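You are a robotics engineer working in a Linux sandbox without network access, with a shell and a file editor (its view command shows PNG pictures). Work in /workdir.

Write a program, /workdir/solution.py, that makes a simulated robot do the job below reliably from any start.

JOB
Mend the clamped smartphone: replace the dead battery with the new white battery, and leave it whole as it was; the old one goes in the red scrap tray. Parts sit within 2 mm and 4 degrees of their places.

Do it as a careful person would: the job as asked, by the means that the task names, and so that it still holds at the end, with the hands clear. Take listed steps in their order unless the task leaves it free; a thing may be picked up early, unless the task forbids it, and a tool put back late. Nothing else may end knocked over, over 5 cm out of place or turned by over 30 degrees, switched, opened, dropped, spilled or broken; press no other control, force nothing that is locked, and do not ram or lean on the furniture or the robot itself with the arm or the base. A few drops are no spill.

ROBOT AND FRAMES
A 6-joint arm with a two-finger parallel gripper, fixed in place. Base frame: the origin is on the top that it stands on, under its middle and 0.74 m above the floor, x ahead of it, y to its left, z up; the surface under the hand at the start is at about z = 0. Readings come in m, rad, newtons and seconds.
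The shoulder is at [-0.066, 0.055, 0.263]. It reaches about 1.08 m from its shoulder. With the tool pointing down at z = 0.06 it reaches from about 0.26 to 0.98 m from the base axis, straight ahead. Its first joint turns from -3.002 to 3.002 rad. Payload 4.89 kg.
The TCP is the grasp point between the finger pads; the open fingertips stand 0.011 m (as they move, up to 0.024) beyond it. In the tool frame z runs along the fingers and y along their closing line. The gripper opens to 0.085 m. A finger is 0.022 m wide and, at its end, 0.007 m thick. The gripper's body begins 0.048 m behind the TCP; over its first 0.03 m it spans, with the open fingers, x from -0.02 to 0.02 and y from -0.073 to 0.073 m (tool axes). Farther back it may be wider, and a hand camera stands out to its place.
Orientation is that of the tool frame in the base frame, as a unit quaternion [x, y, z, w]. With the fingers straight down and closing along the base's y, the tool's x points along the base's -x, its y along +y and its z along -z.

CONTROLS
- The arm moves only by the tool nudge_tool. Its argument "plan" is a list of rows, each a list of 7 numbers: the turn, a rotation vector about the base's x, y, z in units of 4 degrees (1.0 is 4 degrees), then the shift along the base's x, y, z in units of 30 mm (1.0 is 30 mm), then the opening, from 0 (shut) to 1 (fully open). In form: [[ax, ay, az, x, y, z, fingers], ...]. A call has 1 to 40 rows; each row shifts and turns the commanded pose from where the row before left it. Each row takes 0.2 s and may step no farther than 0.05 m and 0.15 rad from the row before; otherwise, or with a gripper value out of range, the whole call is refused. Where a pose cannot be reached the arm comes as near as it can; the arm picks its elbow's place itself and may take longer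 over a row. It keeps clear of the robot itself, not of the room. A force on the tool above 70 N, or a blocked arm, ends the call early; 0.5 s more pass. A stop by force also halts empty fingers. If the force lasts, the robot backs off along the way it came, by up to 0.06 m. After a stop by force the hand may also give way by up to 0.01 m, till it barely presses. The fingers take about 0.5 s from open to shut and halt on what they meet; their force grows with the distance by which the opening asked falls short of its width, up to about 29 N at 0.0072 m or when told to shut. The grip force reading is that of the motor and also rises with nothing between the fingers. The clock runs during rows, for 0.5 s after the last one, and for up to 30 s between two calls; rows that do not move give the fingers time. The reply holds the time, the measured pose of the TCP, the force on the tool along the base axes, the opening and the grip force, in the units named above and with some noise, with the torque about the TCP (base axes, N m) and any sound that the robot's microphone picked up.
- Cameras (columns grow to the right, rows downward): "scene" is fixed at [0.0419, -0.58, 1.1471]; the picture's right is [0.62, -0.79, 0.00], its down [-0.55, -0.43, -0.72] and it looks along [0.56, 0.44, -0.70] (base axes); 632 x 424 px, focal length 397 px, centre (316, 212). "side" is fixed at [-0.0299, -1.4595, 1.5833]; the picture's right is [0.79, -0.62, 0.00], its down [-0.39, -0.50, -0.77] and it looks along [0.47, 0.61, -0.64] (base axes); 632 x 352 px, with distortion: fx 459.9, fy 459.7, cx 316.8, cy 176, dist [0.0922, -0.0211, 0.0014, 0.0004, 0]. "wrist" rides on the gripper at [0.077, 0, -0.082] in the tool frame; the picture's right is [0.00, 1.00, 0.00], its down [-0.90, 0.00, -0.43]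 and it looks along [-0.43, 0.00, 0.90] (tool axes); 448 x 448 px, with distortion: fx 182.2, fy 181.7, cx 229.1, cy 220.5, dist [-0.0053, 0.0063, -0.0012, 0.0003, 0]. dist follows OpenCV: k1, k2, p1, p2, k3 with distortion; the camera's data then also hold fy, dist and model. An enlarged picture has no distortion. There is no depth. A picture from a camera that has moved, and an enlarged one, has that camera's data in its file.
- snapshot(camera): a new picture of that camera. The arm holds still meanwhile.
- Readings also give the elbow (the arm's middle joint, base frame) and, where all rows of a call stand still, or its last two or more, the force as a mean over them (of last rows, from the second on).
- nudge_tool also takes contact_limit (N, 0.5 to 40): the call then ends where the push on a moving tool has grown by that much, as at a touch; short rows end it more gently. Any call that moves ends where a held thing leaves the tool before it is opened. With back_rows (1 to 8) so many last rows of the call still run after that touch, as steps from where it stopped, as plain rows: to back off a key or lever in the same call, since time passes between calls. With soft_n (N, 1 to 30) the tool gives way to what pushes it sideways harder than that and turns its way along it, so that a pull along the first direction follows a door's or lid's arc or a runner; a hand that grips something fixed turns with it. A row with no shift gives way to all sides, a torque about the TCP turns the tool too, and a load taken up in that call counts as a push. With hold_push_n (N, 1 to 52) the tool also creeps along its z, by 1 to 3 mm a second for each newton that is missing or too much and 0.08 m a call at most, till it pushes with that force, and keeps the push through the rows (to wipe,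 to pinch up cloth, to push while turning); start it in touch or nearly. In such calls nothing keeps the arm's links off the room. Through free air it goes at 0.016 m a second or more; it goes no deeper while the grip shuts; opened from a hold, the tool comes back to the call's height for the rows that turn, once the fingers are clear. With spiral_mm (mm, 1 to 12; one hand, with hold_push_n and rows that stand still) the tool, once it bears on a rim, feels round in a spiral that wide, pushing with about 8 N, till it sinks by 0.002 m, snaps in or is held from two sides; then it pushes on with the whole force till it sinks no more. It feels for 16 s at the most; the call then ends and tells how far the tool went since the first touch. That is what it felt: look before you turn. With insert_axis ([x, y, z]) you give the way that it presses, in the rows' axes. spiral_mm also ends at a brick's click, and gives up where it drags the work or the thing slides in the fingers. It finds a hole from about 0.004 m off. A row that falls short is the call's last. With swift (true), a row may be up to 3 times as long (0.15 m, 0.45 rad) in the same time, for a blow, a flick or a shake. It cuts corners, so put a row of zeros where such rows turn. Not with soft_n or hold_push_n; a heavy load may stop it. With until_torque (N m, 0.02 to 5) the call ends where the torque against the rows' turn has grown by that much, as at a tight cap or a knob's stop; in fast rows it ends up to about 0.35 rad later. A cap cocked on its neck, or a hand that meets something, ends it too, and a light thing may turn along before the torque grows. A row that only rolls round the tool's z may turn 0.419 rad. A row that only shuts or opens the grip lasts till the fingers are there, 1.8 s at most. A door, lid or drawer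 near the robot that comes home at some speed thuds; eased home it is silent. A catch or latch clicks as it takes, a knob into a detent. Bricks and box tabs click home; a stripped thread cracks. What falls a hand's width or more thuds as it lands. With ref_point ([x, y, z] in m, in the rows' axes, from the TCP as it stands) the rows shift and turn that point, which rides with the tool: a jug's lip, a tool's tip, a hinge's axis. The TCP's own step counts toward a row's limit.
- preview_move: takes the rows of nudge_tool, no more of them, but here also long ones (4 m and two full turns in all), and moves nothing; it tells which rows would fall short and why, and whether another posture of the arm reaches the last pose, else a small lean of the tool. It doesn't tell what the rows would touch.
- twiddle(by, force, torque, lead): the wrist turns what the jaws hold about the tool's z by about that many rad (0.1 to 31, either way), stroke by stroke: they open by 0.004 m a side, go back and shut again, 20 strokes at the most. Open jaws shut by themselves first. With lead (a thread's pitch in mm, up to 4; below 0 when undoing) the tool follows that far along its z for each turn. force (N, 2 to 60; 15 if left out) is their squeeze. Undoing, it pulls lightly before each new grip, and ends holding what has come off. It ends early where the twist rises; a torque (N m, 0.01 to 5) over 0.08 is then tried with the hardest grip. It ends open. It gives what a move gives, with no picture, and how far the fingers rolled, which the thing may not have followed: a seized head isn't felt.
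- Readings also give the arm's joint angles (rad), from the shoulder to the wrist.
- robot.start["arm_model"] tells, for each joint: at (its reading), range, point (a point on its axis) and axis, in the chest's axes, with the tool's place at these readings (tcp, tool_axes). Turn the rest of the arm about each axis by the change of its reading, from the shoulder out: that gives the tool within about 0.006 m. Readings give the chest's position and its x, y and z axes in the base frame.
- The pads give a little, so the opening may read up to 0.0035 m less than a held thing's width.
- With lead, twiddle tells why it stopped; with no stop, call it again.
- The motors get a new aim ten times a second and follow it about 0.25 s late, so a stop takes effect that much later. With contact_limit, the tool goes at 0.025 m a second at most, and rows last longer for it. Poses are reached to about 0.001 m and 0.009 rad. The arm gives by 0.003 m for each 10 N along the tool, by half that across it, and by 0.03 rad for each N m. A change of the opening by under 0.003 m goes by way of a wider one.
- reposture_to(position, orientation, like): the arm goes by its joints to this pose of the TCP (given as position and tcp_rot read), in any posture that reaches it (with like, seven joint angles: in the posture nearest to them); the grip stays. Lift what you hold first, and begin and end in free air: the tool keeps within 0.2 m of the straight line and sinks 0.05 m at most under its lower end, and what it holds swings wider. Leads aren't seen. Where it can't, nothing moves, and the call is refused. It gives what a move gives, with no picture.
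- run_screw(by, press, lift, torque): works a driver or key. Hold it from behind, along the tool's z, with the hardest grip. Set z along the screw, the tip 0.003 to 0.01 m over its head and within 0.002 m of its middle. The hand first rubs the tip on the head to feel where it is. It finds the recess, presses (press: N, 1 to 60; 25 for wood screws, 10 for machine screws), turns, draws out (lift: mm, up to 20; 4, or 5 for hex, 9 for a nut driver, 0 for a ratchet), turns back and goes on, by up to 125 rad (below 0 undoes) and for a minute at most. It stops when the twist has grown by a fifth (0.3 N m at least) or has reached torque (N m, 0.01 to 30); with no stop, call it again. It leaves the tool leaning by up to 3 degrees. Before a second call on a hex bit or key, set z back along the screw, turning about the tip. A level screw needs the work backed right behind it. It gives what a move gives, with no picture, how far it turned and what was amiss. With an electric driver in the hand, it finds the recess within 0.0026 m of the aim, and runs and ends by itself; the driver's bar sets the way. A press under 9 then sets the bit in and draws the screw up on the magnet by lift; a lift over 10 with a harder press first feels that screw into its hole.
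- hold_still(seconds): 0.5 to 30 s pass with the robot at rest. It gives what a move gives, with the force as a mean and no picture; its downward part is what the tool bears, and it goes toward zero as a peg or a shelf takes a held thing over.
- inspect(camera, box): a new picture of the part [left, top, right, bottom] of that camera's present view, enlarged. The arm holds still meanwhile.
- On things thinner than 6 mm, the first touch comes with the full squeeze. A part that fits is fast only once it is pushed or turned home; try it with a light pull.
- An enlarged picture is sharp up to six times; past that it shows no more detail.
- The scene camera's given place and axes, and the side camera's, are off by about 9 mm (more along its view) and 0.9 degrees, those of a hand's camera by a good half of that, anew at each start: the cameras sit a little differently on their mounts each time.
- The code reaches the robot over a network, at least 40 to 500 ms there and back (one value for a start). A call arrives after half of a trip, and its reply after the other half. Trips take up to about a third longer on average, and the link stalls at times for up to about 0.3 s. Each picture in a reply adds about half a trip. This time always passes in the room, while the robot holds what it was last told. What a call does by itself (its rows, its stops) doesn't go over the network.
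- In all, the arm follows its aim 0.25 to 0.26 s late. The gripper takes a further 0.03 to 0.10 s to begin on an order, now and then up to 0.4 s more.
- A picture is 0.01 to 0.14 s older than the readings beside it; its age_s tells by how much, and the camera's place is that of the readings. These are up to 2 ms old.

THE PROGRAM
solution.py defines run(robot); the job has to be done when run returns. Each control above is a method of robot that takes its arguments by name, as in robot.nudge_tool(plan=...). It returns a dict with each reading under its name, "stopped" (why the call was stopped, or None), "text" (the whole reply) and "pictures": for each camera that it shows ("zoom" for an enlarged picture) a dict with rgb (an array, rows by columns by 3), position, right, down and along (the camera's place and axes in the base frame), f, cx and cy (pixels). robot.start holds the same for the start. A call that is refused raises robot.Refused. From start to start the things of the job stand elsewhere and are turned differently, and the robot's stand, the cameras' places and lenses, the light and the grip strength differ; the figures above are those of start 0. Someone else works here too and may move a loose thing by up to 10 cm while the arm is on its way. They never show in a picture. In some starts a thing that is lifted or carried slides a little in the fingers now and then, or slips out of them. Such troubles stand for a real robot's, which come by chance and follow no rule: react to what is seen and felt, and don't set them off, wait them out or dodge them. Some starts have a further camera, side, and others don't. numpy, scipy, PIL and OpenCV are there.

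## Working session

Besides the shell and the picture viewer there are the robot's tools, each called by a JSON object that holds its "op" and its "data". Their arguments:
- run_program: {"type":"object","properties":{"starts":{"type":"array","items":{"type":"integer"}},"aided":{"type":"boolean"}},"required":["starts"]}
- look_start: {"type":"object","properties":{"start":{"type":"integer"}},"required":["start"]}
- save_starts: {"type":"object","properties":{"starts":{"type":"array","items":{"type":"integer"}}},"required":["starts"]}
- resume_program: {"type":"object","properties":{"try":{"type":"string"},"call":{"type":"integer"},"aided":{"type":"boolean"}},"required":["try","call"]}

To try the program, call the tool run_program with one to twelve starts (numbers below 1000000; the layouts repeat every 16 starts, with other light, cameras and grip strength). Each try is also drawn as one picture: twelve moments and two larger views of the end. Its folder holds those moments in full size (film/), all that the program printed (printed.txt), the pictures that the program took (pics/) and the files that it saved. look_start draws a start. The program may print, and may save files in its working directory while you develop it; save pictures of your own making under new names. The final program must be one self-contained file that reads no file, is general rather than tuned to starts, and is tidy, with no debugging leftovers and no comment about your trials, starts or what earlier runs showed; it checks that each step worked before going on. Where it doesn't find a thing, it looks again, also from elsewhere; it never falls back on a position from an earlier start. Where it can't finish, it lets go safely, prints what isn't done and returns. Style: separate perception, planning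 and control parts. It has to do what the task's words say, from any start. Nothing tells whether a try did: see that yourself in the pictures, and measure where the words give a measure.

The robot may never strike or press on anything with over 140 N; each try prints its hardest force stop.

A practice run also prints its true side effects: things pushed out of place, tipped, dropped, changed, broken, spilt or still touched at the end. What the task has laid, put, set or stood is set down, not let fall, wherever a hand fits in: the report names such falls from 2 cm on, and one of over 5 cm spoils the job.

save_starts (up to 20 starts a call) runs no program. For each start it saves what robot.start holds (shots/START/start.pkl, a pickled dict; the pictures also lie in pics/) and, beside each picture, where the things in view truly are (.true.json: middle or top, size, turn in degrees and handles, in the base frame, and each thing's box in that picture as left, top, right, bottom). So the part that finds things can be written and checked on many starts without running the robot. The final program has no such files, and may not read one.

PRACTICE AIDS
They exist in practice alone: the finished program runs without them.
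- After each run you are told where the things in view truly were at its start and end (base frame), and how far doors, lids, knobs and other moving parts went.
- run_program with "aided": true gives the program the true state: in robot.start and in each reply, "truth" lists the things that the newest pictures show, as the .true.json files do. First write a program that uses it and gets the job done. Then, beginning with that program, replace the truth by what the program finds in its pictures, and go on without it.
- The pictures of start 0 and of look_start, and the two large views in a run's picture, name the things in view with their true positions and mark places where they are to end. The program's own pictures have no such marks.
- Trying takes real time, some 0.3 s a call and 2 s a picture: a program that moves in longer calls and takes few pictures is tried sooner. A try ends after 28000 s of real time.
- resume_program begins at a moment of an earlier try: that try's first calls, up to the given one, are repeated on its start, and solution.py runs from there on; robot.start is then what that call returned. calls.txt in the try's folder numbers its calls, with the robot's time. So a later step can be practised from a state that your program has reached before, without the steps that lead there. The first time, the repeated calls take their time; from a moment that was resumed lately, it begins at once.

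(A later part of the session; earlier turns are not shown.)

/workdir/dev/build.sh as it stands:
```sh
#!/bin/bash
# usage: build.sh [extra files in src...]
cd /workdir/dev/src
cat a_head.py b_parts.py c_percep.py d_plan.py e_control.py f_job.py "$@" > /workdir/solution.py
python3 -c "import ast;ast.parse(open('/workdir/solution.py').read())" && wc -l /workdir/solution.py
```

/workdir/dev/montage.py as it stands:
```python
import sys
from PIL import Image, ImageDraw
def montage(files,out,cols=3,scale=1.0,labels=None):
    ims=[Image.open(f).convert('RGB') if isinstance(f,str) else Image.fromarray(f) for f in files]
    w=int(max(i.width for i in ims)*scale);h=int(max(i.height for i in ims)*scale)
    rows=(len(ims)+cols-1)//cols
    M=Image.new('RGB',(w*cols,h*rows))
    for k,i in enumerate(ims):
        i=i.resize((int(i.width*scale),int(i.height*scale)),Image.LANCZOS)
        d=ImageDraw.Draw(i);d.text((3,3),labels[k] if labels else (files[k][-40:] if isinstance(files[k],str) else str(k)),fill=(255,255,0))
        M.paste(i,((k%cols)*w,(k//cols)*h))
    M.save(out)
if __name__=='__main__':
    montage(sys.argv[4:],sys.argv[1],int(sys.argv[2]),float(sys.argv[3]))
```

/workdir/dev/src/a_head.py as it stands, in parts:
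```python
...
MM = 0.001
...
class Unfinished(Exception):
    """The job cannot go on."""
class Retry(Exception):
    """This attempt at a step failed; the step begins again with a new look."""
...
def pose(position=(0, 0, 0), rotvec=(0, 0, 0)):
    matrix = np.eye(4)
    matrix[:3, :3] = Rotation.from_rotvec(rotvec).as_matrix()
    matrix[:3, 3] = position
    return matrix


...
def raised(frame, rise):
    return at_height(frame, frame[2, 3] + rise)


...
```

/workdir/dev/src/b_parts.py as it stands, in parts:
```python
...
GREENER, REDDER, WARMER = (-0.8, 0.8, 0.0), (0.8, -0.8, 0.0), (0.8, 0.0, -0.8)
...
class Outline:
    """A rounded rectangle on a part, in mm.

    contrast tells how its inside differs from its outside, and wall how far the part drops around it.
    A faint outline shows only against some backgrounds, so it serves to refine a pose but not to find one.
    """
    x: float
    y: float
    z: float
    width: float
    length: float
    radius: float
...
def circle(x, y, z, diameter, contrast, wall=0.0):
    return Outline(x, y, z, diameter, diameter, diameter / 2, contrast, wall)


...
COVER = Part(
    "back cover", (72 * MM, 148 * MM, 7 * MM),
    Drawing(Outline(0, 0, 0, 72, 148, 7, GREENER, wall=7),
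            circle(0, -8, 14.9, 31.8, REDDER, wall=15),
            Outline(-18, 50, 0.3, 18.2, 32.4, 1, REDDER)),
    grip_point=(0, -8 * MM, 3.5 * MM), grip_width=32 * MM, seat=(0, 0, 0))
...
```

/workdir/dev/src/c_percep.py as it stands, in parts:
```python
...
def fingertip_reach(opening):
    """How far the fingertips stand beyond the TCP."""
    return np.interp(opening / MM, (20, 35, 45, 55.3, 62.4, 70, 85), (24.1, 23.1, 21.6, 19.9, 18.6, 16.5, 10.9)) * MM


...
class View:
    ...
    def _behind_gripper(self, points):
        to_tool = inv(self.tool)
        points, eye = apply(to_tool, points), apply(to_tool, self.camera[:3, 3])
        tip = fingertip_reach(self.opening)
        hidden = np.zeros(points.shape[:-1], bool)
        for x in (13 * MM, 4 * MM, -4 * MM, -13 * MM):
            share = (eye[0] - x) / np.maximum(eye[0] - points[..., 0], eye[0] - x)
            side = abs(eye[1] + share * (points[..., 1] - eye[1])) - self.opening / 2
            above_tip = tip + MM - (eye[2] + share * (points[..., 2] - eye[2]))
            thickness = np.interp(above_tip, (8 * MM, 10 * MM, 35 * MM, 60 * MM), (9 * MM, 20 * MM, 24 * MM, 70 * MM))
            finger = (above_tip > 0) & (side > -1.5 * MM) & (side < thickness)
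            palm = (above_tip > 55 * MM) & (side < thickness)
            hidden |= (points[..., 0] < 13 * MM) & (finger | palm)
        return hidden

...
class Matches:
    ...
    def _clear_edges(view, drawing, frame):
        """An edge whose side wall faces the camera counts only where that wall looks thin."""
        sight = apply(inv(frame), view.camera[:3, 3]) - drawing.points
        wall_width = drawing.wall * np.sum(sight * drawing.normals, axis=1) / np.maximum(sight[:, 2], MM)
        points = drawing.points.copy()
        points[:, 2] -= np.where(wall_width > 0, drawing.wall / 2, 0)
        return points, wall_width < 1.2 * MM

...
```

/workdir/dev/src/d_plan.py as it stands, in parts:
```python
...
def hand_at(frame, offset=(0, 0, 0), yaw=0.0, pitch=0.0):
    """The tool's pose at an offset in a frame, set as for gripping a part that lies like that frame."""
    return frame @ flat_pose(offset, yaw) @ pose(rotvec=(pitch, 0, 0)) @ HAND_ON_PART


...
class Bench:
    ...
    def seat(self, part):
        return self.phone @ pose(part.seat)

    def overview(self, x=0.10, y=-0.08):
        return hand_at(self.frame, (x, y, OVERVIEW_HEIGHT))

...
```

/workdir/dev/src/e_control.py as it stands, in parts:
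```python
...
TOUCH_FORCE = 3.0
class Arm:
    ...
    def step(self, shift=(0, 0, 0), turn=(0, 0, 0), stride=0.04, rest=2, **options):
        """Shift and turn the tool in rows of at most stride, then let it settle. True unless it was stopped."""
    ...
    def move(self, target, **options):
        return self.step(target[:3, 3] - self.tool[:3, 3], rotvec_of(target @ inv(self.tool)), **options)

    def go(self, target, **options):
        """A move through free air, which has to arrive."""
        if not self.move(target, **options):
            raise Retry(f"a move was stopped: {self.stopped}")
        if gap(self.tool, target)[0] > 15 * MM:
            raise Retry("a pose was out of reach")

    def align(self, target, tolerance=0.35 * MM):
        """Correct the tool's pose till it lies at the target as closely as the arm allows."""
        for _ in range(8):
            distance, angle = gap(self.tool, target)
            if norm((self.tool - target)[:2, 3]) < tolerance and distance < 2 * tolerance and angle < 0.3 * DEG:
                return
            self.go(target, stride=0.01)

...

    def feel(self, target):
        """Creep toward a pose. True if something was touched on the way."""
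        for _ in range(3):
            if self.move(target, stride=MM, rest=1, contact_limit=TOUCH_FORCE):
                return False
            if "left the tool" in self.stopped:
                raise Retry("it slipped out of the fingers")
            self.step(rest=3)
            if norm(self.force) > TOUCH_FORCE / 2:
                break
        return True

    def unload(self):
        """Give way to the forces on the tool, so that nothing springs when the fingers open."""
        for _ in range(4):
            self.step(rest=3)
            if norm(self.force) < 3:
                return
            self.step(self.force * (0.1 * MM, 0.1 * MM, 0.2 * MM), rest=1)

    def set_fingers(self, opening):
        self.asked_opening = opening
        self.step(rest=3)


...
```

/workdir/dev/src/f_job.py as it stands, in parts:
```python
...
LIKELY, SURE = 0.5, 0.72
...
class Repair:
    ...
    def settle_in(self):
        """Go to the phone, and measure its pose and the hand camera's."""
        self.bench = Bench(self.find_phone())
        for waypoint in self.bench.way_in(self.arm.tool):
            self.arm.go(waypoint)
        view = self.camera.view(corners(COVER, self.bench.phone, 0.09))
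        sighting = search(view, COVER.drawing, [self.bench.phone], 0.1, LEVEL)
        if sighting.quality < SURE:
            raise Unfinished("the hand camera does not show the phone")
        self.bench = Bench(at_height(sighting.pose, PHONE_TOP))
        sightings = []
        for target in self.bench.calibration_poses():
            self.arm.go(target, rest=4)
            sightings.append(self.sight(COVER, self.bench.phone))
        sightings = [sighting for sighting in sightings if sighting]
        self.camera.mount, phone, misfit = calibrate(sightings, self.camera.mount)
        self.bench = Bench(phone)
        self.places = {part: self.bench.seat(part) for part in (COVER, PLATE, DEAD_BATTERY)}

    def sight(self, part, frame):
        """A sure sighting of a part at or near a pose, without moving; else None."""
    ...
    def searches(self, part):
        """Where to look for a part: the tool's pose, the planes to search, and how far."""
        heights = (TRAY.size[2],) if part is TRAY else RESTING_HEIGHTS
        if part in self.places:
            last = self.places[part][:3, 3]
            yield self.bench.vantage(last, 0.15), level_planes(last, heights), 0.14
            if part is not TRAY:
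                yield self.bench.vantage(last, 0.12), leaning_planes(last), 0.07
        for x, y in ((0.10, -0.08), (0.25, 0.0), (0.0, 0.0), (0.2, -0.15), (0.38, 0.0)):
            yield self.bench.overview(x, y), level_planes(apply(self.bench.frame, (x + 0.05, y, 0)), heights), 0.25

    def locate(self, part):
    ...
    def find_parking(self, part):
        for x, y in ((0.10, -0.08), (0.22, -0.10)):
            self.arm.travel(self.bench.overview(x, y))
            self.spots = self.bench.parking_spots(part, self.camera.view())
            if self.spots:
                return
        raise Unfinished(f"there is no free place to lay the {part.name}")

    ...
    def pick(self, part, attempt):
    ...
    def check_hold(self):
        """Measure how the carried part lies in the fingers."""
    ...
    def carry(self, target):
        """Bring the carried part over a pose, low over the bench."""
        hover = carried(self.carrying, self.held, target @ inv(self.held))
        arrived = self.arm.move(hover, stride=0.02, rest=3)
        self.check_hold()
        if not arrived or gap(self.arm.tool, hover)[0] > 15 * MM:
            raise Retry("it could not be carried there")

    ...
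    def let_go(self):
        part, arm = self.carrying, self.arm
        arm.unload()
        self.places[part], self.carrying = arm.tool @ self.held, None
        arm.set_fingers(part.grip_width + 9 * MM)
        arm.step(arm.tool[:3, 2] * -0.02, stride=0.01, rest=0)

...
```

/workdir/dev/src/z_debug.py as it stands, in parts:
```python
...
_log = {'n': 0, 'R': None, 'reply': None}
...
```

View /tmp/m.png

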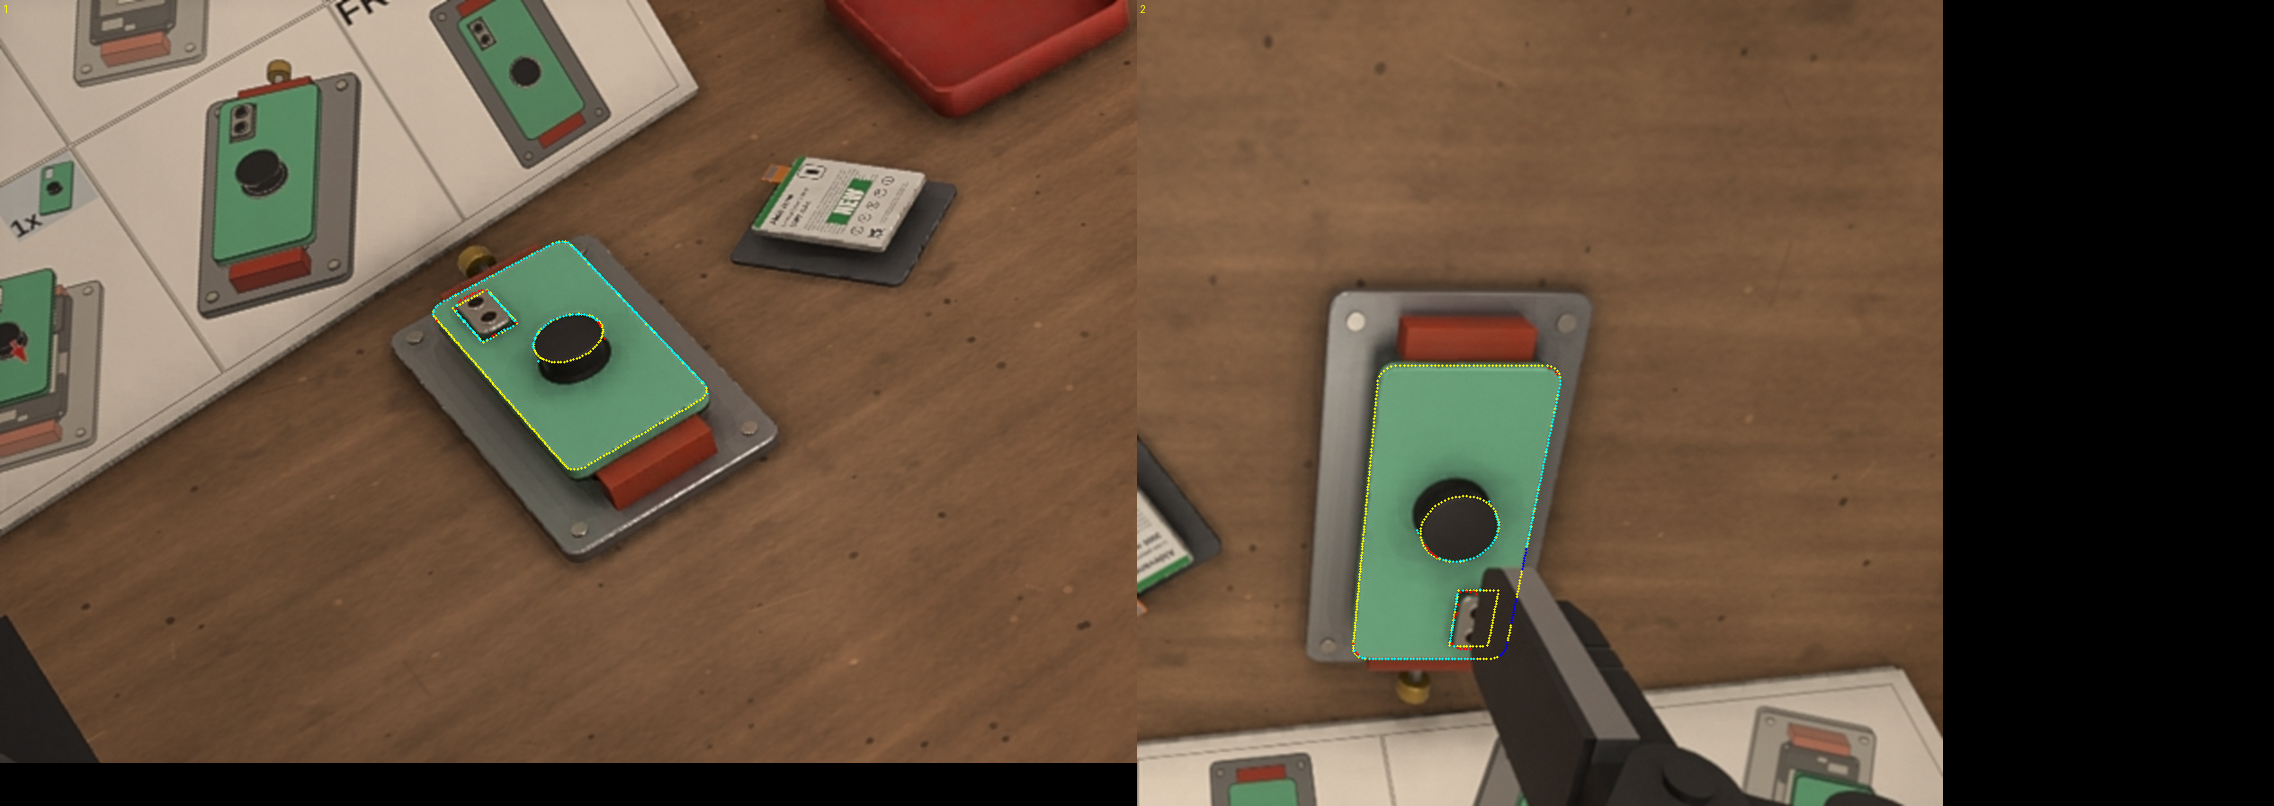

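```bash
cd /workdir/dev/src; python3 - <<'E'
s=open('b_parts.py').read()
s=s.replace("circle(0, -8, 14.9, 31.8, REDDER, wall=15),","circle(0, -8, 14.9, 31.8, REDDER, wall=15),\n            circle(0, -8, 0, 31.8, REDDER, wall=-15),")
s=s.replace("and wall how far the part drops around it.","and wall how far the part drops from it\n    (below zero: how far it rises from it).")
open('b_parts.py','w').write(s)
s=open('c_percep.py').read()
s=s.replace('''        """An edge whose side wall faces the camera counts only where that wall looks thin."""''','''        """A wall's top edge counts where the wall faces away or looks thin; its foot counts where it is in sight."""''')
s=s.replace('''        points[:, 2] -= np.where(wall_width > 0, drawing.wall / 2, 0)
        return points, wall_width < 1.2 * MM''','''        points[:, 2] -= np.where(wall_width > 0, drawing.wall / 2, 0)
        return points, wall_width <= np.where(drawing.wall < 0, 0, 1.2 * MM)''')
s=s.replace("above_tip = tip + MM -","above_tip = tip + 2 * MM -").replace("(side > -1.5 * MM)","(side > -2 * MM)").replace("(9 * MM, 20 * MM, 24 * MM, 70 * MM)","(10 * MM, 20 * MM, 24 * MM, 70 * MM)")
open('c_percep.py','w').write(s)
s=open('f_job.py').read()
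s=s.replace("""        if sighting.quality < SURE:
            raise Unfinished("the hand camera""","""        if sighting.quality < LIKELY:
            raise Unfinished("the hand camera""")
s=s.replace("""            sightings.append(self.sight(COVER, self.bench.phone))
        sightings = [sighting for sighting in sightings if sighting]
""","""            sighting = self.sight(COVER, sightings[-1].pose if sightings else self.bench.phone)
            if sighting:
                sightings.append(sighting)
""")
s=s.replace("((0.10, -0.08), (0.22, -0.10))","((0.10, -0.06), (0.22, -0.10))").replace("((0.10, -0.08), (0.25, 0.0)","((0.10, -0.06), (0.25, 0.0)")
open('f_job.py','w').write(s)
s=open('d_plan.py').read()
s=s.replace("x=0.10, y=-0.08","x=0.10, y=-0.06")
open('d_plan.py','w').write(s)
E
/workdir/dev/build.sh z_debug.py
```

```text
983 /workdir/solution.py
```

{"op": "run_program", "data": {"starts": [1], "aided": true}}

```text
start 1: the program ran to its end; ended at 203 s after 129 calls; force stops 0; side effects: mend new is still touched; picture: runs/015_start1/film.png
truly, at the start (base frame, m): white battery middle [0.555, 0.198, 0.017], turned 34.0 degrees; camera cover plate middle [0.404, 0.228, 0.032], turned 0.0 degrees; green back cover middle [0.404, 0.18, 0.036], turned 0.0 degrees; red scrap tray top [0.703, 0.288, 0.003], turned -2.0 degrees; leaflet middle [0.336, 0.409, 0.133], turned 8.0 degrees; amber tape roll middle [-0.016, 0.475, 0.01], turned 0.0 degrees
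truly, at the end (base frame, m): white battery middle [0.555, 0.197, 0.045], turned 34.0 degrees; camera cover plate middle [0.402, 0.038, 0.004], turned 0.0 degrees; green back cover middle [0.521, 0.041, 0.011], turned 0.0 degrees; dead battery middle [0.703, 0.286, 0.007], turned -2.0 degrees; red scrap tray top [0.703, 0.288, 0.003], turned -2.0 degrees; battery rest middle [0.559, 0.193, 0.007], turned 34.0 degrees; red scrap tray middle [0.703, 0.288, 0.012], turned -2.0 degrees; leaflet middle [0.336, 0.409, 0.133], turned 8.0 degrees; steel tweezers middle [0.824, 0.455, 0.002], turned 20.0 degrees
0.01, 0.02] o 0.0551 ['pop'] 
    sight dead battery: v33 q 0.93 [ -0.55 -10.82  46.88] yaw -0.01 tilt [-0.04 -0.59] TRUE [0.404, 0.175, 0.044] 0.0 tilt 0
    held [-0.02 -0.85 -0.54] [-0.67 -0.25  0.26]
  scrap dead battery t=151.4 cpu=9
    sight dead battery: v34 q 0.99 [299.58 104.38  45.41] yaw -2.11 tilt [-0.    0.36] TRUE [0.704, 0.29, 0.043] -2.0 tilt 1
    held [ 0.02 -1.19 -0.09] [-0.25 -0.11  0.34]
    search v35 scrap tray n3 r0.02: q 0.84 [299.07 106.82  23.41] yaw 178.05 tilt [0. 0.]
    sight scrap tray: v36 q 0.84 [299.07 106.82  23.41] yaw 178.05 tilt [0. 0.] TRUE [0.703, 0.288, 0.012] -2.0 tilt 0
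      [165.1] [297.07  98.88  24.7 ] yaw -1.87 tilt [-0.48  0.33] F [-0.4 -0.6 -0.2] T [0.02, 0.01, 0.02] o 0.0551  stopped in row 31: the force on the tool changed by as much 
      [167.5] [298.97  99.18  24.8 ] yaw -1.87 tilt [-0.15  0.65] F [ 0.6 -1.  -0.2] T [0.01, -0.06, -0.01] o 0.0551  stopped in row 3: the force on the tool changed by as much a
      [169.8] [298.27  99.18  24.7 ] yaw -1.70 tilt [-0.32  0.49] F [0.5 0.3 0. ] T [0.03, -0.03, 0.01] o 0.0551  stopped in row 2: the force on the tool changed by as much a
  locate scrap tray t=174.8 cpu=9
    search v37 scrap tray n3 r0.02: q 0.80 [299.19 108.62  23.33] yaw 178.01 tilt [0. 0.]
    sight scrap tray: v38 q 0.80 [299.19 108.62  23.33] yaw 178.01 tilt [0. 0.] TRUE [0.703, 0.288, 0.012] -2.0 tilt 0
  locate dead battery t=177.5 cpu=10
    sight dead battery: v39 q 0.99 [298.37 100.92   7.95] yaw -1.87 tilt [ 0.04 -0.52] TRUE [0.703, 0.286, 0.007] -2.0 tilt 0
Done: put the dead battery in the scrap tray
  locate new battery t=179.7 cpu=10
    search v40 new battery n4 r0.25: q 0.85 [155.39  12.19  20.12] yaw 33.68 tilt [-0.86  0.76]
    sight new battery: v41 q 0.99 [154.83  13.44  19.29] yaw 34.17 tilt [0.21 0.02] TRUE [0.555, 0.198, 0.017] 34.0 tilt 0
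    spots v42 [array([   2., -224.]), array([ 210., -104.]), array([278., -28.])]
  pick new battery t=189.3 cpu=12
    sight new battery: v43 q 0.97 [154.8   13.61  18.87] yaw 34.11 tilt [-0.06 -0.11] TRUE [0.555, 0.198, 0.017] 34.0 tilt 0
    search v44 new battery n3 r0.02: q 0.84 [154.19  12.51  46.96] yaw 33.97 tilt [0.72 0.13]
    sight new battery: v45 q 0.84 [154.19  12.51  46.96] yaw 33.97 tilt [0.72 0.13] TRUE [0.555, 0.197, 0.045] 34.0 tilt 1
    held [-0.08  1.31 -0.63] [-0.15 -0.44  0.04]
  seat new battery t=203.0 cpu=13
Stopped because todo. Not done: fit the new battery; fit the camera cover plate; fit the back cover
```

```bash
cd /workdir; cut -c1-200 runs/015_start1/printed.txt | head -70; python3 dev/sv.py 15 20 23 33 36 38 42 45 31
```

```text
    search v1 back cover n1 r0.06: q 0.91 [404.54 169.08  25.37] yaw 0.21 tilt [0. 0.]
    search v2 back cover n1 r0.1: q 0.69 [ 4.06 25.68 20.55] yaw -0.39 tilt [0. 0.]
    search v3 back cover n3 r0.02: q 0.85 [-2.68  0.41 18.27] yaw -0.31 tilt [-0.48 -0.56]
    sight back cover: v4 q 0.85 [-2.68  0.41 18.27] yaw -0.31 tilt [-0.48 -0.56] TRUE [0.404, 0.18, 0.036] 0.0 tilt 0
    search v5 back cover n3 r0.02: q 0.83 [-2.72  0.67 18.13] yaw -0.31 tilt [-0.18 -0.49]
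    sight back cover: v6 q 0.83 [-2.72  0.67 18.13] yaw -0.31 tilt [-0.18 -0.49] TRUE [0.404, 0.18, 0.036] 0.0 tilt 0
    sight back cover: v7 q 0.86 [ 3.94 -2.9  18.44] yaw -0.28 tilt [-0.51  0.03] TRUE [0.404, 0.18, 0.036] 0.0 tilt 0
    sight back cover: v8 q 0.88 [-2.65 -3.3  16.9 ] yaw -0.18 tilt [-0.65 -0.56] TRUE [0.404, 0.18, 0.036] 0.0 tilt 0
    sight back cover: v9 q 0.88 [-9.3  -3.16 18.69] yaw -0.31 tilt [ 0.21 -0.67] TRUE [0.404, 0.18, 0.036] 0.0 tilt 0
    sight back cover: v10 q 0.89 [-2.41  0.3  18.53] yaw -0.30 tilt [-0.49 -0.52] TRUE [0.404, 0.18, 0.036] 0.0 tilt 0
    sight back cover: v11 q 0.89 [-3.13  0.38 18.17] yaw -0.30 tilt [-0.4  -0.52] TRUE [0.404, 0.18, 0.036] 0.0 tilt 0
  calib 7 mount [ -1.6   -0.48 -15.55] [ 0.34  0.48 -0.2 ] phone [404.1  180.03  32.  ] -0.08 misfit 0.106 TRUE [0.404, 0.18, 0.036] 0.0 tilt 0
  locate back cover t=31.1 cpu=4
    sight back cover: v12 q 0.88 [ 0.06  0.09 31.99] yaw -0.01 tilt [-0.2  -0.21] TRUE [0.404, 0.18, 0.036] 0.0 tilt 0
    spots v13 [array([ 118., -140.]), array([ 222., -136.]), array([294., -64.])]
  pick back cover t=35.3 cpu=4
    search v14 back cover n3 r0.02: q 0.78 [-0.05 -0.37 32.33] yaw -0.08 tilt [-0.5  -0.44]
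    sight back cover: v15 q 0.78 [-0.05 -0.37 32.33] yaw -0.08 tilt [-0.5  -0.44] TRUE [0.404, 0.18, 0.036] 0.0 tilt 0
      [53.8] [-0.48 -8.53 75.4 ] yaw -0.08 tilt [ 0.16 -0.  ] F [ 0.12  0.01 -0.32] T [0.01, -0.03, 0.0] o 0.0309 ['pop'] 
    search v16 back cover n3 r0.02: q 0.85 [-0.51 -0.63 48.44] yaw -0.16 tilt [-0.89 -0.79]
    sight back cover: v17 q 0.85 [-0.51 -0.63 48.44] yaw -0.16 tilt [-0.89 -0.79] TRUE [0.404, 0.18, 0.052] 0.0 tilt 0
    held [0.47 0.47 0.26] [-0.72  1.03  0.06]
  park back cover t=53.8 cpu=5
    search v18 back cover n3 r0.02: q 0.81 [ 120.5  -139.19   50.92] yaw -0.01 tilt [0.02 0.37]
    sight back cover: v19 q 0.81 [ 120.5  -139.19   50.92] yaw -0.01 tilt [0.02 0.37] TRUE [0.525, 0.041, 0.055] 0.0 tilt 1
    held [0.3  0.16 0.43] [-0.26  0.64 -0.05]
      [66.4] [ 117.01 -148.07   34.7 ] yaw -0.08 tilt [0.65 0.32] F [-0.1  0.4  0.4] T [-0.01, -0.01, 0.03] o 0.0309  stopped in row 29: the force on the tool changed by as much 
      [68.8] [ 117.21 -148.07   34.7 ] yaw -0.08 tilt [0.65 0.32] F [ 0.1 -0.4  0.8] T [0.01, -0.03, -0.02] o 0.0309  stopped in row 3: the force on the tool changed by as much a
      [71.2] [ 117.31 -148.07   34.7 ] yaw -0.08 tilt [0.65 0.32] F [-0.7 -0.3 -0.1] T [0.01, -0.01, 0.03] o 0.0309  stopped in row 3: the force on the tool changed by as much a
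  locate back cover t=76.2 cpu=6
    sight back cover: v20 q 0.87 [ 116.93 -139.33    7.03] yaw 0.02 tilt [-0.06 -0.05] TRUE [0.521, 0.041, 0.011] 0.0 tilt 0
Done: take off the back cover
  locate camera cover plate t=79.1 cpu=6
    sight camera cover plate: v21 q 0.94 [-0.35 48.13 30.35] yaw -0.38 tilt [-1.04 -2.54] TRUE [0.404, 0.228, 0.032] 0.0 tilt 0
    spots v22 [array([  -2., -144.]), array([214., -88.]), array([ -42., -236.])]
  pick camera cover plate t=84.4 cpu=7
    sight camera cover plate: v23 q 0.99 [-0.21 47.69 30.68] yaw 0.19 tilt [0.59 0.75] TRUE [0.404, 0.228, 0.032] 0.0 tilt 0
      [98.2] [-17.36  49.65  55.1 ] yaw 0.24 tilt [0.24 0.08] F [-0.35  0.24  0.05] T [-0.01, 0.0, 0.04] o 0.0148 ['pop'] 
    sight camera cover plate: v24 q 1.00 [-0.44 47.46 42.54] yaw 0.11 tilt [ 0.18 -0.07] TRUE [0.404, 0.227, 0.045] 0.0 tilt 0
    held [ 0.1  -0.25 -0.3 ] [-0.09  0.06  0.17]
  park camera cover plate t=100.0 cpu=7
    sight camera cover plate: v25 q 1.00 [  -0.88 -144.8    44.78] yaw 0.15 tilt [-0.37  0.05] TRUE [0.403, 0.035, 0.047] 0.0 tilt 0
    held [ 0.15 -0.43 -0.06] [0.01 0.25 0.17]
      [111.3] [ -20.1  -140.56   26.2 ] yaw 0.24 tilt [ 0.32 -0.16] F [ 0.5 -0.6  0.1] T [-0.03, -0.03, -0.01] o 0.0148  stopped in row 30: the force on the tool changed by as much 
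      [113.6] [ -20.2  -140.96   26.2 ] yaw 0.24 tilt [ 0.32 -0.16] F [ 0.  -0.2 -0.4] T [-0.04, -0.03, 0.02] o 0.0148  stopped in row 2: the force on the tool changed by as much a
      [116.0] [ -20.1  -140.96   26.2 ] yaw 0.24 tilt [ 0.32 -0.16] F [ 0.3 -1.   0.8] T [-0.04, -0.03, -0.01] o 0.0148  stopped in row 3: the force on the tool changed by as much a
  locate camera cover plate t=120.9 cpu=7
    sight camera cover plate: v26 q 0.92 [  -2.2  -142.3     1.31] yaw 0.15 tilt [-0.13 -0.04] TRUE [0.402, 0.038, 0.004] 0.0 tilt 0
Done: take off the camera cover plate
  locate scrap tray t=123.5 cpu=7
    search v27 scrap tray n1 r0.25: q 0.84 [311.71 102.74   2.49] yaw -91.59 tilt [0. 0.]
    search v28 scrap tray n3 r0.02: q 0.79 [299.01 108.72  23.28] yaw 178.04 tilt [0. 0.]
    sight scrap tray: v29 q 0.79 [299.01 108.72  23.28] yaw 178.04 tilt [0. 0.] TRUE [0.703, 0.288, 0.012] -2.0 tilt 0
  locate dead battery t=129.4 cpu=8
    sight dead battery: v30 q 1.00 [ -0.06 -10.96  30.08] yaw 0.00 tilt [ 0.16 -0.71] 
    spots v31 [array([   2., -224.]), array([ 210., -104.]), array([278., -28.])]
  pick dead battery t=135.8 cpu=8
    sight dead battery: v32 q 1.00 [ -0.14 -10.86  29.96] yaw -0.00 tilt [ 0.06 -0.56] TRUE [0.404, 0.175, 0.028] 0.0 tilt 0
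      [151.4] [ -0.58 -11.83  62.3 ] yaw 0.24 tilt [-0.32  0.16] F [ 0.    0.18 -0.3 ] T [-0.01, -0.01, 0.02] o 0.0551 ['pop'] 
    sight dead battery: v33 q 0.93 [ -0.55 -10.82  46.88] yaw -0.01 tilt [-0.04 -0.59] TRUE [0.404, 0.175, 0.044] 0.0 tilt 0
    held [-0.02 -0.85 -0.54] [-0.67 -0.25  0.26]
  scrap dead battery t=151.4 cpu=9
    sight dead battery: v34 q 0.99 [299.58 104.38  45.41] yaw -2.11 tilt [-0.    0.36] TRUE [0.704, 0.29, 0.043] -2.0 tilt 1
    held [ 0.02 -1.19 -0.09] [-0.25 -0.11  0.34]
    search v35 scrap tray n3 r0.02: q 0.84 [299.07 106.82  23.41] yaw 178.05 tilt [0. 0.]
    sight scrap tray: v36 q 0.84 [299.07 106.82  23.41] yaw 178.05 tilt [0. 0.] TRUE [0.703, 0.288, 0.012] -2.0 tilt 0
      [165.1] [297.07  98.88  24.7 ] yaw -1.87 tilt [-0.48  0.33] F [-0.4 -0.6 -0.2] T [0.02, 0.01, 0.02] o 0.0551  stopped in row 31: the force on the tool changed by as much 
      [167.5] [298.97  99.18  24.8 ] yaw -1.87 tilt [-0.15  0.65] F [ 0.6 -1.  -0.2] T [0.01, -0.06, -0.01] o 0.0551  stopped in row 3: the force on the tool changed by as much a
      [169.8] [298.27  99.18  24.7 ] yaw -1.70 tilt [-0.32  0.49] F [0.5 0.3 0. ] T [0.03, -0.03, 0.01] o 0.0551  stopped in row 2: the force on the tool changed by as much a
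  locate scrap tray t=174.8 cpu=9
```

View /tmp/m.png

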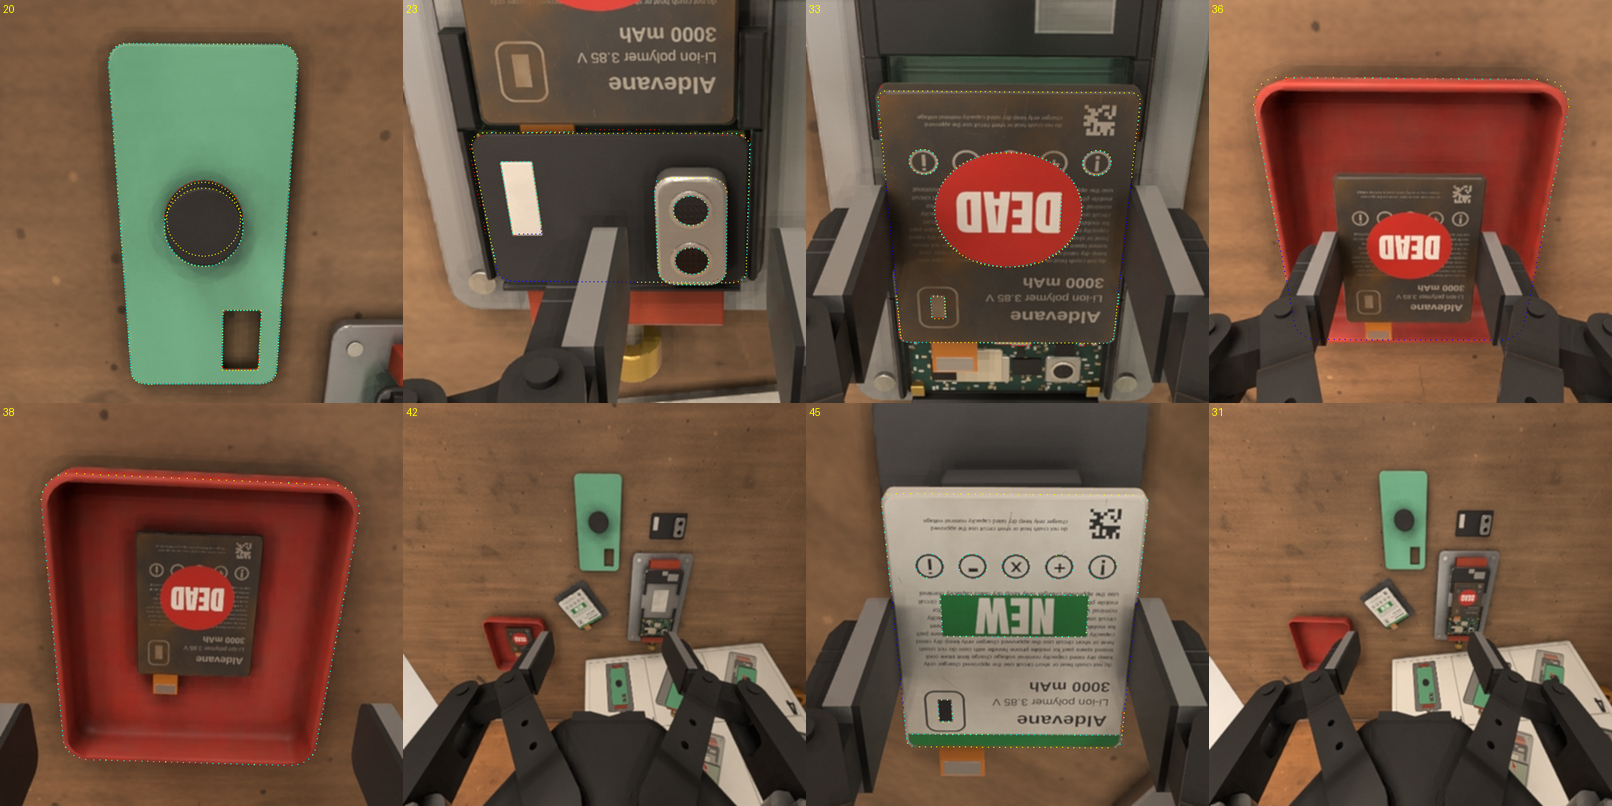

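```bash
cd /workdir/dev/src; python3 - <<'E'
s=open('e_control.py').read()
a=s.index("    def feel"); b=s.index("    def unload")
s=s[:a]+'''    def feel(self, target):
        """Creep toward a pose. True if something was touched on the way."""
        if self.move(target, stride=MM, rest=1, contact_limit=TOUCH_FORCE):
            return False
        if "left the tool" in self.stopped:
            raise Retry("it slipped out of the fingers")
        return True

'''+s[b:]
open('e_control.py','w').write(s)
E
cat > x1.py <<'E'
def _seat(self, part):
    arm=self.arm; seat=self.bench.seat(part)
    self.carry(seat)
    arm.align(raised(seat, 8*MM) @ inv(self.held)); self.check_hold()
    _log['verbose']=1
    arm.align(raised(seat, 8*MM) @ inv(self.held)); self.check_hold()
    arm.feel(raised(seat, -3*MM) @ inv(self.held)); self.check_hold()
    for i in range(8):
        arm.step((0,0,-0.7*MM),rest=3)
        if arm.force[2]>14: break
    self.check_hold()
    self.let_go()
    self.sight(part,seat)
    print('PRESS')
    arm.set_fingers(0.02)
    top=hand_at(seat,(0,0,fingertip_reach(0.02)))
    arm.go(raised(top,4*MM),stride=0.005); arm.feel(raised(top,-3*MM))
    for i in range(8):
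        arm.step((0,0,-0.7*MM),rest=3)
        if arm.force[2]>14: break
    arm.step((0,0,0.03),stride=0.005); arm.asked_opening=0.085
    self.locate(part)
    print('REGRIP')
    self.pick(part,0)
    raise Unfinished('exp')
Repair.seat=_seat
E
/workdir/dev/build.sh z_debug.py x1.py
```

```text
1005 /workdir/solution.py
```

{"op": "run_program", "data": {"starts": [1], "aided": true}}

```text
start 1: the program ran to its end; ended at 262 s after 173 calls; force stops 0; side effects: mend new is still touched; picture: runs/016_start1/film.png
truly, at the start (base frame, m): white battery middle [0.555, 0.198, 0.017], turned 34.0 degrees; camera cover plate middle [0.404, 0.228, 0.032], turned 0.0 degrees; green back cover middle [0.404, 0.18, 0.036], turned 0.0 degrees; red scrap tray top [0.703, 0.288, 0.003], turned -2.0 degrees; leaflet middle [0.336, 0.409, 0.133], turned 8.0 degrees; amber tape roll middle [-0.016, 0.475, 0.01], turned 0.0 degrees
truly, at the end (base frame, m): white battery middle [0.404, 0.175, 0.047], turned 0.0 degrees; camera cover plate middle [0.403, 0.036, 0.004], turned 0.0 degrees; green back cover middle [0.524, 0.036, 0.011], turned 0.0 degrees; dead battery middle [0.705, 0.286, 0.007], turned -2.0 degrees; red scrap tray top [0.703, 0.288, 0.003], turned -2.0 degrees; battery rest middle [0.559, 0.193, 0.007], turned 34.0 degrees; leaflet middle [0.336, 0.409, 0.133], turned 8.0 degrees; red scrap tray middle [0.703, 0.288, 0.012], turned -2.0 degrees
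   [235.9] [  0.55 -11.31  54.5 ] yaw 0.04 tilt [ 0.08 -0.24] F [-0.17  0.08  3.12] T [-0.03, -0.05, 0.04] o 0.0195  
      [237.3] [  0.65 -11.21  54.5 ] yaw 0.04 tilt [ 0.08 -0.08] F [-1.48 -0.21  5.98] T [-0.07, 0.01, 0.0] o 0.0195  
      [238.7] [  0.75 -11.21  54.4 ] yaw 0.04 tilt [ 0.08 -0.08] F [-1.81 -0.42  9.28] T [-0.1, 0.07, 0.01] o 0.0201  
      [240.1] [  0.75 -11.21  54.4 ] yaw 0.04 tilt [ 0.08 -0.08] F [-2.13 -0.1   8.87] T [-0.05, 0.02, 0.0] o 0.0201  
      [241.6] [  0.65 -11.31  54.4 ] yaw -0.13 tilt [-0.   -0.16] F [-1.19  2.33 11.72] T [-0.03, 0.04, -0.01] o 0.0197  
      [243.0] [  0.55 -11.31  54.4 ] yaw 0.04 tilt [ 0.   -0.16] F [-1.53  2.32 11.75] T [-0.04, 0.0, -0.04] o 0.0201  
      [244.4] [  0.85 -11.31  54.3 ] yaw 0.04 tilt [ 0.08 -0.08] F [-2.86 -0.37 15.01] T [-0.08, 0.11, 0.02] o 0.0205  
      [246.6] [ -0.75 -11.41  78.8 ] yaw 0.04 tilt [ 0.16 -0.16] F [ 0.23 -0.07  0.12] T [0.0, -0.04, 0.0] o 0.0196  
  locate new battery t=246.6 cpu=14
      [248.1] [ -0.85 -11.31  99.2 ] yaw 0.04 tilt [-0.08 -0.24] F [-0.7 -0.9 -0.2] T [0.02, 0.03, -0.01] o 0.0846  
      [249.5] [  0.43  18.79 100.6 ] yaw 0.04 tilt [0.16 0.16] F [-0.25  0.69  0.06] T [-0.05, -0.02, 0.0] o 0.0846  
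    sight new battery: v53 q 0.98 [ -0.02 -10.62  28.75] yaw -0.03 tilt [-0.36 -1.05] TRUE [0.404, 0.175, 0.028] 0.0 tilt 0
REGRIP
  pick new battery t=249.5 cpu=14
      [251.2] [  0.05 -12.11 100.2 ] yaw 0.04 tilt [-0.24 -0.08] F [ 0.03 -0.64  0.03] T [-0.01, -0.03, -0.02] o 0.066  
      [253.2] [ -0.46 -10.01  58.4 ] yaw 0.04 tilt [0.08 0.24] F [-0.07  0.15 -0.09] T [0.0, -0.05, -0.05] o 0.066  
    sight new battery: v54 q 0.97 [ 0.2  -9.89 29.02] yaw -0.08 tilt [-0.37 -0.54] TRUE [0.404, 0.175, 0.028] 0.0 tilt 0
      [254.6] [  0.15 -11.51  59.1 ] yaw 0.04 tilt [-0.24 -0.08] F [-0.23 -0.1   0.  ] T [-0.02, -0.01, -0.04] o 0.066  
      [258.4] [  0.65 -11.31  45.  ] yaw -0.45 tilt [0.24 0.24] F [-0.5 -0.2  0.5] T [0.0, 0.04, 0.02] o 0.066  
      [259.9] [  0.35 -11.31  45.2 ] yaw -0.45 tilt [0.32 0.16] F [-0.21 -0.06  0.67] T [0.01, 0.11, 0.03] o 0.0554  
      [261.9] [ -0.25 -11.21  64.5 ] yaw -0.45 tilt [0.24 0.24] F [ 0.31 -0.08 -0.16] T [0.01, -0.02, 0.03] o 0.0554 ['pop'] 
    sight new battery: v55 q 0.91 [ -0.49 -10.6   48.99] yaw -0.05 tilt [-0.3  -0.17] TRUE [0.404, 0.175, 0.047] 0.0 tilt 0
    held [ 0.31 -0.57 -0.46] [-0.26  0.5  -0.37]
Stopped because exp. Not done: fit the new battery; fit the camera cover plate; fit the back cover
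```

```bash
cd /workdir; sed -n '/pick new/,$p' runs/016_start1/printed.txt | cut -c1-200
```

```text
  pick new battery t=171.2 cpu=12
    sight new battery: v44 q 0.96 [154.61  13.48  18.66] yaw 34.11 tilt [-0.02 -0.15] TRUE [0.555, 0.198, 0.017] 34.0 tilt 0
    search v45 new battery n3 r0.02: q 0.84 [155.61  14.05  48.44] yaw 34.07 tilt [-1.  -0.9]
    sight new battery: v46 q 0.84 [155.61  14.05  48.44] yaw 34.07 tilt [-1.  -0.9] TRUE [0.557, 0.199, 0.046] 34.0 tilt 1
    held [ 0.63 -0.1  -1.12] [ 0.26  1.44 -0.02]
    sight new battery: v47 q 0.90 [  0.55 -11.83  46.45] yaw 0.24 tilt [-0.06  0.26] TRUE [0.405, 0.174, 0.044] 0.0 tilt 0
    held [ 0.61 -0.05 -1.22] [ 0.37  1.47 -0.02]
    sight new battery: v48 q 0.94 [  0.56 -10.8   37.9 ] yaw 0.09 tilt [ 0.32 -0.32] TRUE [0.405, 0.175, 0.036] 0.0 tilt 0
    held [ 0.61 -0.03 -1.27] [ 0.43  1.44 -0.02]
      [200.3] [  0.55 -11.51  53.5 ] yaw -0.45 tilt [ 1.46 -0.33] F [-0.01  0.04 -0.57] T [-0.04, -0.02, -0.03] o 0.0556  
      [201.5] [  0.05 -10.91  53.2 ] yaw 0.04 tilt [ 0.97 -0.65] F [-0.07  0.14 -0.49] T [0.02, -0.02, 0.0] o 0.0556  
      [202.8] [  0.45 -11.11  53.1 ] yaw 0.04 tilt [ 1.46 -0.32] F [ 0.13  0.09 -0.02] T [0.02, 0.01, 0.03] o 0.0556  
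    sight new battery: v49 q 0.96 [ -0.14 -11.08  38.4 ] yaw 0.07 tilt [-0.08  0.01] TRUE [0.404, 0.175, 0.036] 0.0 tilt 0
    held [ 0.61 -0.03 -1.27] [0.43 1.48 0.01]
      [205.5] [  1.15 -11.11  45.8 ] yaw 0.04 tilt [ 1.46 -0.32] F [-0.1 -0.8  0.5] T [-0.02, -0.03, 0.0] o 0.0556  stopped in row 9: the force on the tool changed by as much a
    sight new battery: v50 q 0.90 [  0.59 -10.94  30.91] yaw 0.05 tilt [-0.12 -0.11] TRUE [0.405, 0.175, 0.029] 0.0 tilt 0
    held [ 0.59 -0.14 -1.08] [0.32 1.5  0.01]
      [207.1] [  1.15 -11.11  45.8 ] yaw 0.04 tilt [ 1.46 -0.32] F [-0.56  0.11  0.24] T [0.01, -0.05, -0.01] o 0.0556  
      [208.5] [  1.15 -11.11  45.7 ] yaw 0.04 tilt [ 1.13 -0.32] F [-1.39  0.27  2.62] T [-0.04, -0.06, 0.0] o 0.0556  
      [209.9] [  1.05 -11.01  45.6 ] yaw -0.05 tilt [ 1.21 -0.08] F [-0.54 -0.93  5.74] T [-0.06, -0.13, -0.07] o 0.0556  
      [211.3] [  1.05 -11.01  45.6 ] yaw -0.05 tilt [ 1.21 -0.08] F [-0.44 -2.42  6.28] T [-0.05, -0.16, -0.05] o 0.0556  
      [212.8] [  1.05 -10.91  45.6 ] yaw -0.13 tilt [ 1.05 -0.08] F [-1.56 -2.77  8.52] T [-0.02, -0.2, -0.05] o 0.0556  
      [214.2] [  1.05 -10.91  45.6 ] yaw -0.13 tilt [ 1.05 -0.08] F [-1.79 -2.57  8.27] T [-0.07, -0.22, -0.04] o 0.0556  
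      [215.6] [  1.05 -10.91  45.5 ] yaw -0.13 tilt [ 0.97 -0.16] F [-2.7  -2.75 11.18] T [-0.08, -0.28, -0.05] o 0.0556  
      [217.2] [  1.05 -10.91  45.5 ] yaw -0.13 tilt [ 0.97 -0.16] F [-2.51 -2.78 11.12] T [-0.1, -0.28, -0.08] o 0.0556  
    sight new battery: v51 q 0.92 [  0.59 -10.76  30.55] yaw -0.13 tilt [-0.46  0.11] TRUE [0.405, 0.175, 0.029] 0.0 tilt 0
    held [ 0.58 -0.17 -1.03] [0.28 1.49 0.01]
      [218.7] [  1.05 -10.91  45.5 ] yaw -0.13 tilt [ 0.97 -0.16] F [-2.43 -2.62 11.06] T [-0.08, -0.28, -0.08] o 0.0556  
      [219.7] [  1.15 -10.91  45.6 ] yaw -0.13 tilt [ 1.05 -0.08] F [-1.8 -2.1  7.6] T [-0.06, -0.21, -0.08] o 0.0556  
      [220.9] [  1.15 -10.91  45.6 ] yaw -0.13 tilt [ 1.05 -0.08] F [-1.79 -2.92  8.7 ] T [-0.04, -0.24, -0.07] o 0.0556  
      [221.9] [  1.04 -10.71  45.7 ] yaw -0.13 tilt [ 1.38 -0.08] F [ 0.4 -2.2  3.2] T [-0.07, -0.11, -0.06] o 0.0556  
      [223.2] [  1.04 -10.71  45.7 ] yaw -0.13 tilt [ 1.38 -0.08] F [ 0.4  -2.07  3.19] T [-0.05, -0.12, -0.07] o 0.0556  
      [224.2] [  0.35 -11.41  46.1 ] yaw 0.04 tilt [ 1.62 -0.16] F [-0.1 -0.2  0.8] T [-0.02, -0.03, -0.01] o 0.0556  
      [225.4] [  0.35 -11.41  46.1 ] yaw 0.04 tilt [ 1.62 -0.16] F [-0.36  0.3   0.92] T [-0.01, -0.02, -0.01] o 0.0556  
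      [226.8] [  0.25 -11.51  45.  ] yaw 0.04 tilt [ 1.62 -0.16] F [ 0.08 -0.19  0.33] T [-0.02, 0.01, -0.03] o 0.0654  
      [228.0] [  1.55 -11.11  66.4 ] yaw 0.04 tilt [ 1.62 -0.16] F [-0.5  0.1 -1.4] T [0.02, 0.01, 0.05] o 0.0654  
    sight new battery: v52 q 0.94 [  0.06 -10.71  30.6 ] yaw 0.01 tilt [-0.17 -0.51] TRUE [0.404, 0.175, 0.029] 0.0 tilt 0
PRESS
      [229.8] [  1.45 -11.11  66.2 ] yaw 0.04 tilt [ 1.62 -0.16] F [-0.09  0.25 -0.09] T [0.01, -0.02, -0.01] o 0.0195  
      [231.3] [ -0.75 -11.61  58.5 ] yaw 0.04 tilt [ 0.24 -0.24] F [-0.18  0.17 -0.21] T [-0.01, -0.01, -0.02] o 0.0195  
      [233.1] [  0.45 -11.31  54.5 ] yaw 0.04 tilt [ 0.08 -0.24] F [0.2 0.2 0.8] T [-0.02, 0.01, 0.02] o 0.0195 ['snap'] stopped in row 6: the force on the tool changed by as much a
      [234.5] [  0.55 -11.31  54.5 ] yaw 0.04 tilt [ 0.08 -0.24] F [-0.26 -0.09  2.86] T [-0.01, -0.03, 0.02] o 0.0195  
      [235.9] [  0.55 -11.31  54.5 ] yaw 0.04 tilt [ 0.08 -0.24] F [-0.17  0.08  3.12] T [-0.03, -0.05, 0.04] o 0.0195  
      [237.3] [  0.65 -11.21  54.5 ] yaw 0.04 tilt [ 0.08 -0.08] F [-1.48 -0.21  5.98] T [-0.07, 0.01, 0.0] o 0.0195  
      [238.7] [  0.75 -11.21  54.4 ] yaw 0.04 tilt [ 0.08 -0.08] F [-1.81 -0.42  9.28] T [-0.1, 0.07, 0.01] o 0.0201  
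      [240.1] [  0.75 -11.21  54.4 ] yaw 0.04 tilt [ 0.08 -0.08] F [-2.13 -0.1   8.87] T [-0.05, 0.02, 0.0] o 0.0201  
      [241.6] [  0.65 -11.31  54.4 ] yaw -0.13 tilt [-0.   -0.16] F [-1.19  2.33 11.72] T [-0.03, 0.04, -0.01] o 0.0197  
      [243.0] [  0.55 -11.31  54.4 ] yaw 0.04 tilt [ 0.   -0.16] F [-1.53  2.32 11.75] T [-0.04, 0.0, -0.04] o 0.0201  
      [244.4] [  0.85 -11.31  54.3 ] yaw 0.04 tilt [ 0.08 -0.08] F [-2.86 -0.37 15.01] T [-0.08, 0.11, 0.02] o 0.0205  
      [246.6] [ -0.75 -11.41  78.8 ] yaw 0.04 tilt [ 0.16 -0.16] F [ 0.23 -0.07  0.12] T [0.0, -0.04, 0.0] o 0.0196  
  locate new battery t=246.6 cpu=14
      [248.1] [ -0.85 -11.31  99.2 ] yaw 0.04 tilt [-0.08 -0.24] F [-0.7 -0.9 -0.2] T [0.02, 0.03, -0.01] o 0.0846  
      [249.5] [  0.43  18.79 100.6 ] yaw 0.04 tilt [0.16 0.16] F [-0.25  0.69  0.06] T [-0.05, -0.02, 0.0] o 0.0846  
    sight new battery: v53 q 0.98 [ -0.02 -10.62  28.75] yaw -0.03 tilt [-0.36 -1.05] TRUE [0.404, 0.175, 0.028] 0.0 tilt 0
REGRIP
  pick new battery t=249.5 cpu=14
      [251.2] [  0.05 -12.11 100.2 ] yaw 0.04 tilt [-0.24 -0.08] F [ 0.03 -0.64  0.03] T [-0.01, -0.03, -0.02] o 0.066  
      [253.2] [ -0.46 -10.01  58.4 ] yaw 0.04 tilt [0.08 0.24] F [-0.07  0.15 -0.09] T [0.0, -0.05, -0.05] o 0.066  
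    sight new battery: v54 q 0.97 [ 0.2  -9.89 29.02] yaw -0.08 tilt [-0.37 -0.54] TRUE [0.404, 0.175, 0.028] 0.0 tilt 0
      [254.6] [  0.15 -11.51  59.1 ] yaw 0.04 tilt [-0.24 -0.08] F [-0.23 -0.1   0.  ] T [-0.02, -0.01, -0.04] o 0.066  
      [258.4] [  0.65 -11.31  45.  ] yaw -0.45 tilt [0.24 0.24] F [-0.5 -0.2  0.5] T [0.0, 0.04, 0.02] o 0.066  
      [259.9] [  0.35 -11.31  45.2 ] yaw -0.45 tilt [0.32 0.16] F [-0.21 -0.06  0.67] T [0.01, 0.11, 0.03] o 0.0554  
      [261.9] [ -0.25 -11.21  64.5 ] yaw -0.45 tilt [0.24 0.24] F [ 0.31 -0.08 -0.16] T [0.01, -0.02, 0.03] o 0.0554 ['pop'] 
    sight new battery: v55 q 0.91 [ -0.49 -10.6   48.99] yaw -0.05 tilt [-0.3  -0.17] TRUE [0.404, 0.175, 0.047] 0.0 tilt 0
    held [ 0.31 -0.57 -0.46] [-0.26  0.5  -0.37]
Stopped because exp. Not done: fit the new battery; fit the camera cover plate; fit the back cover
```

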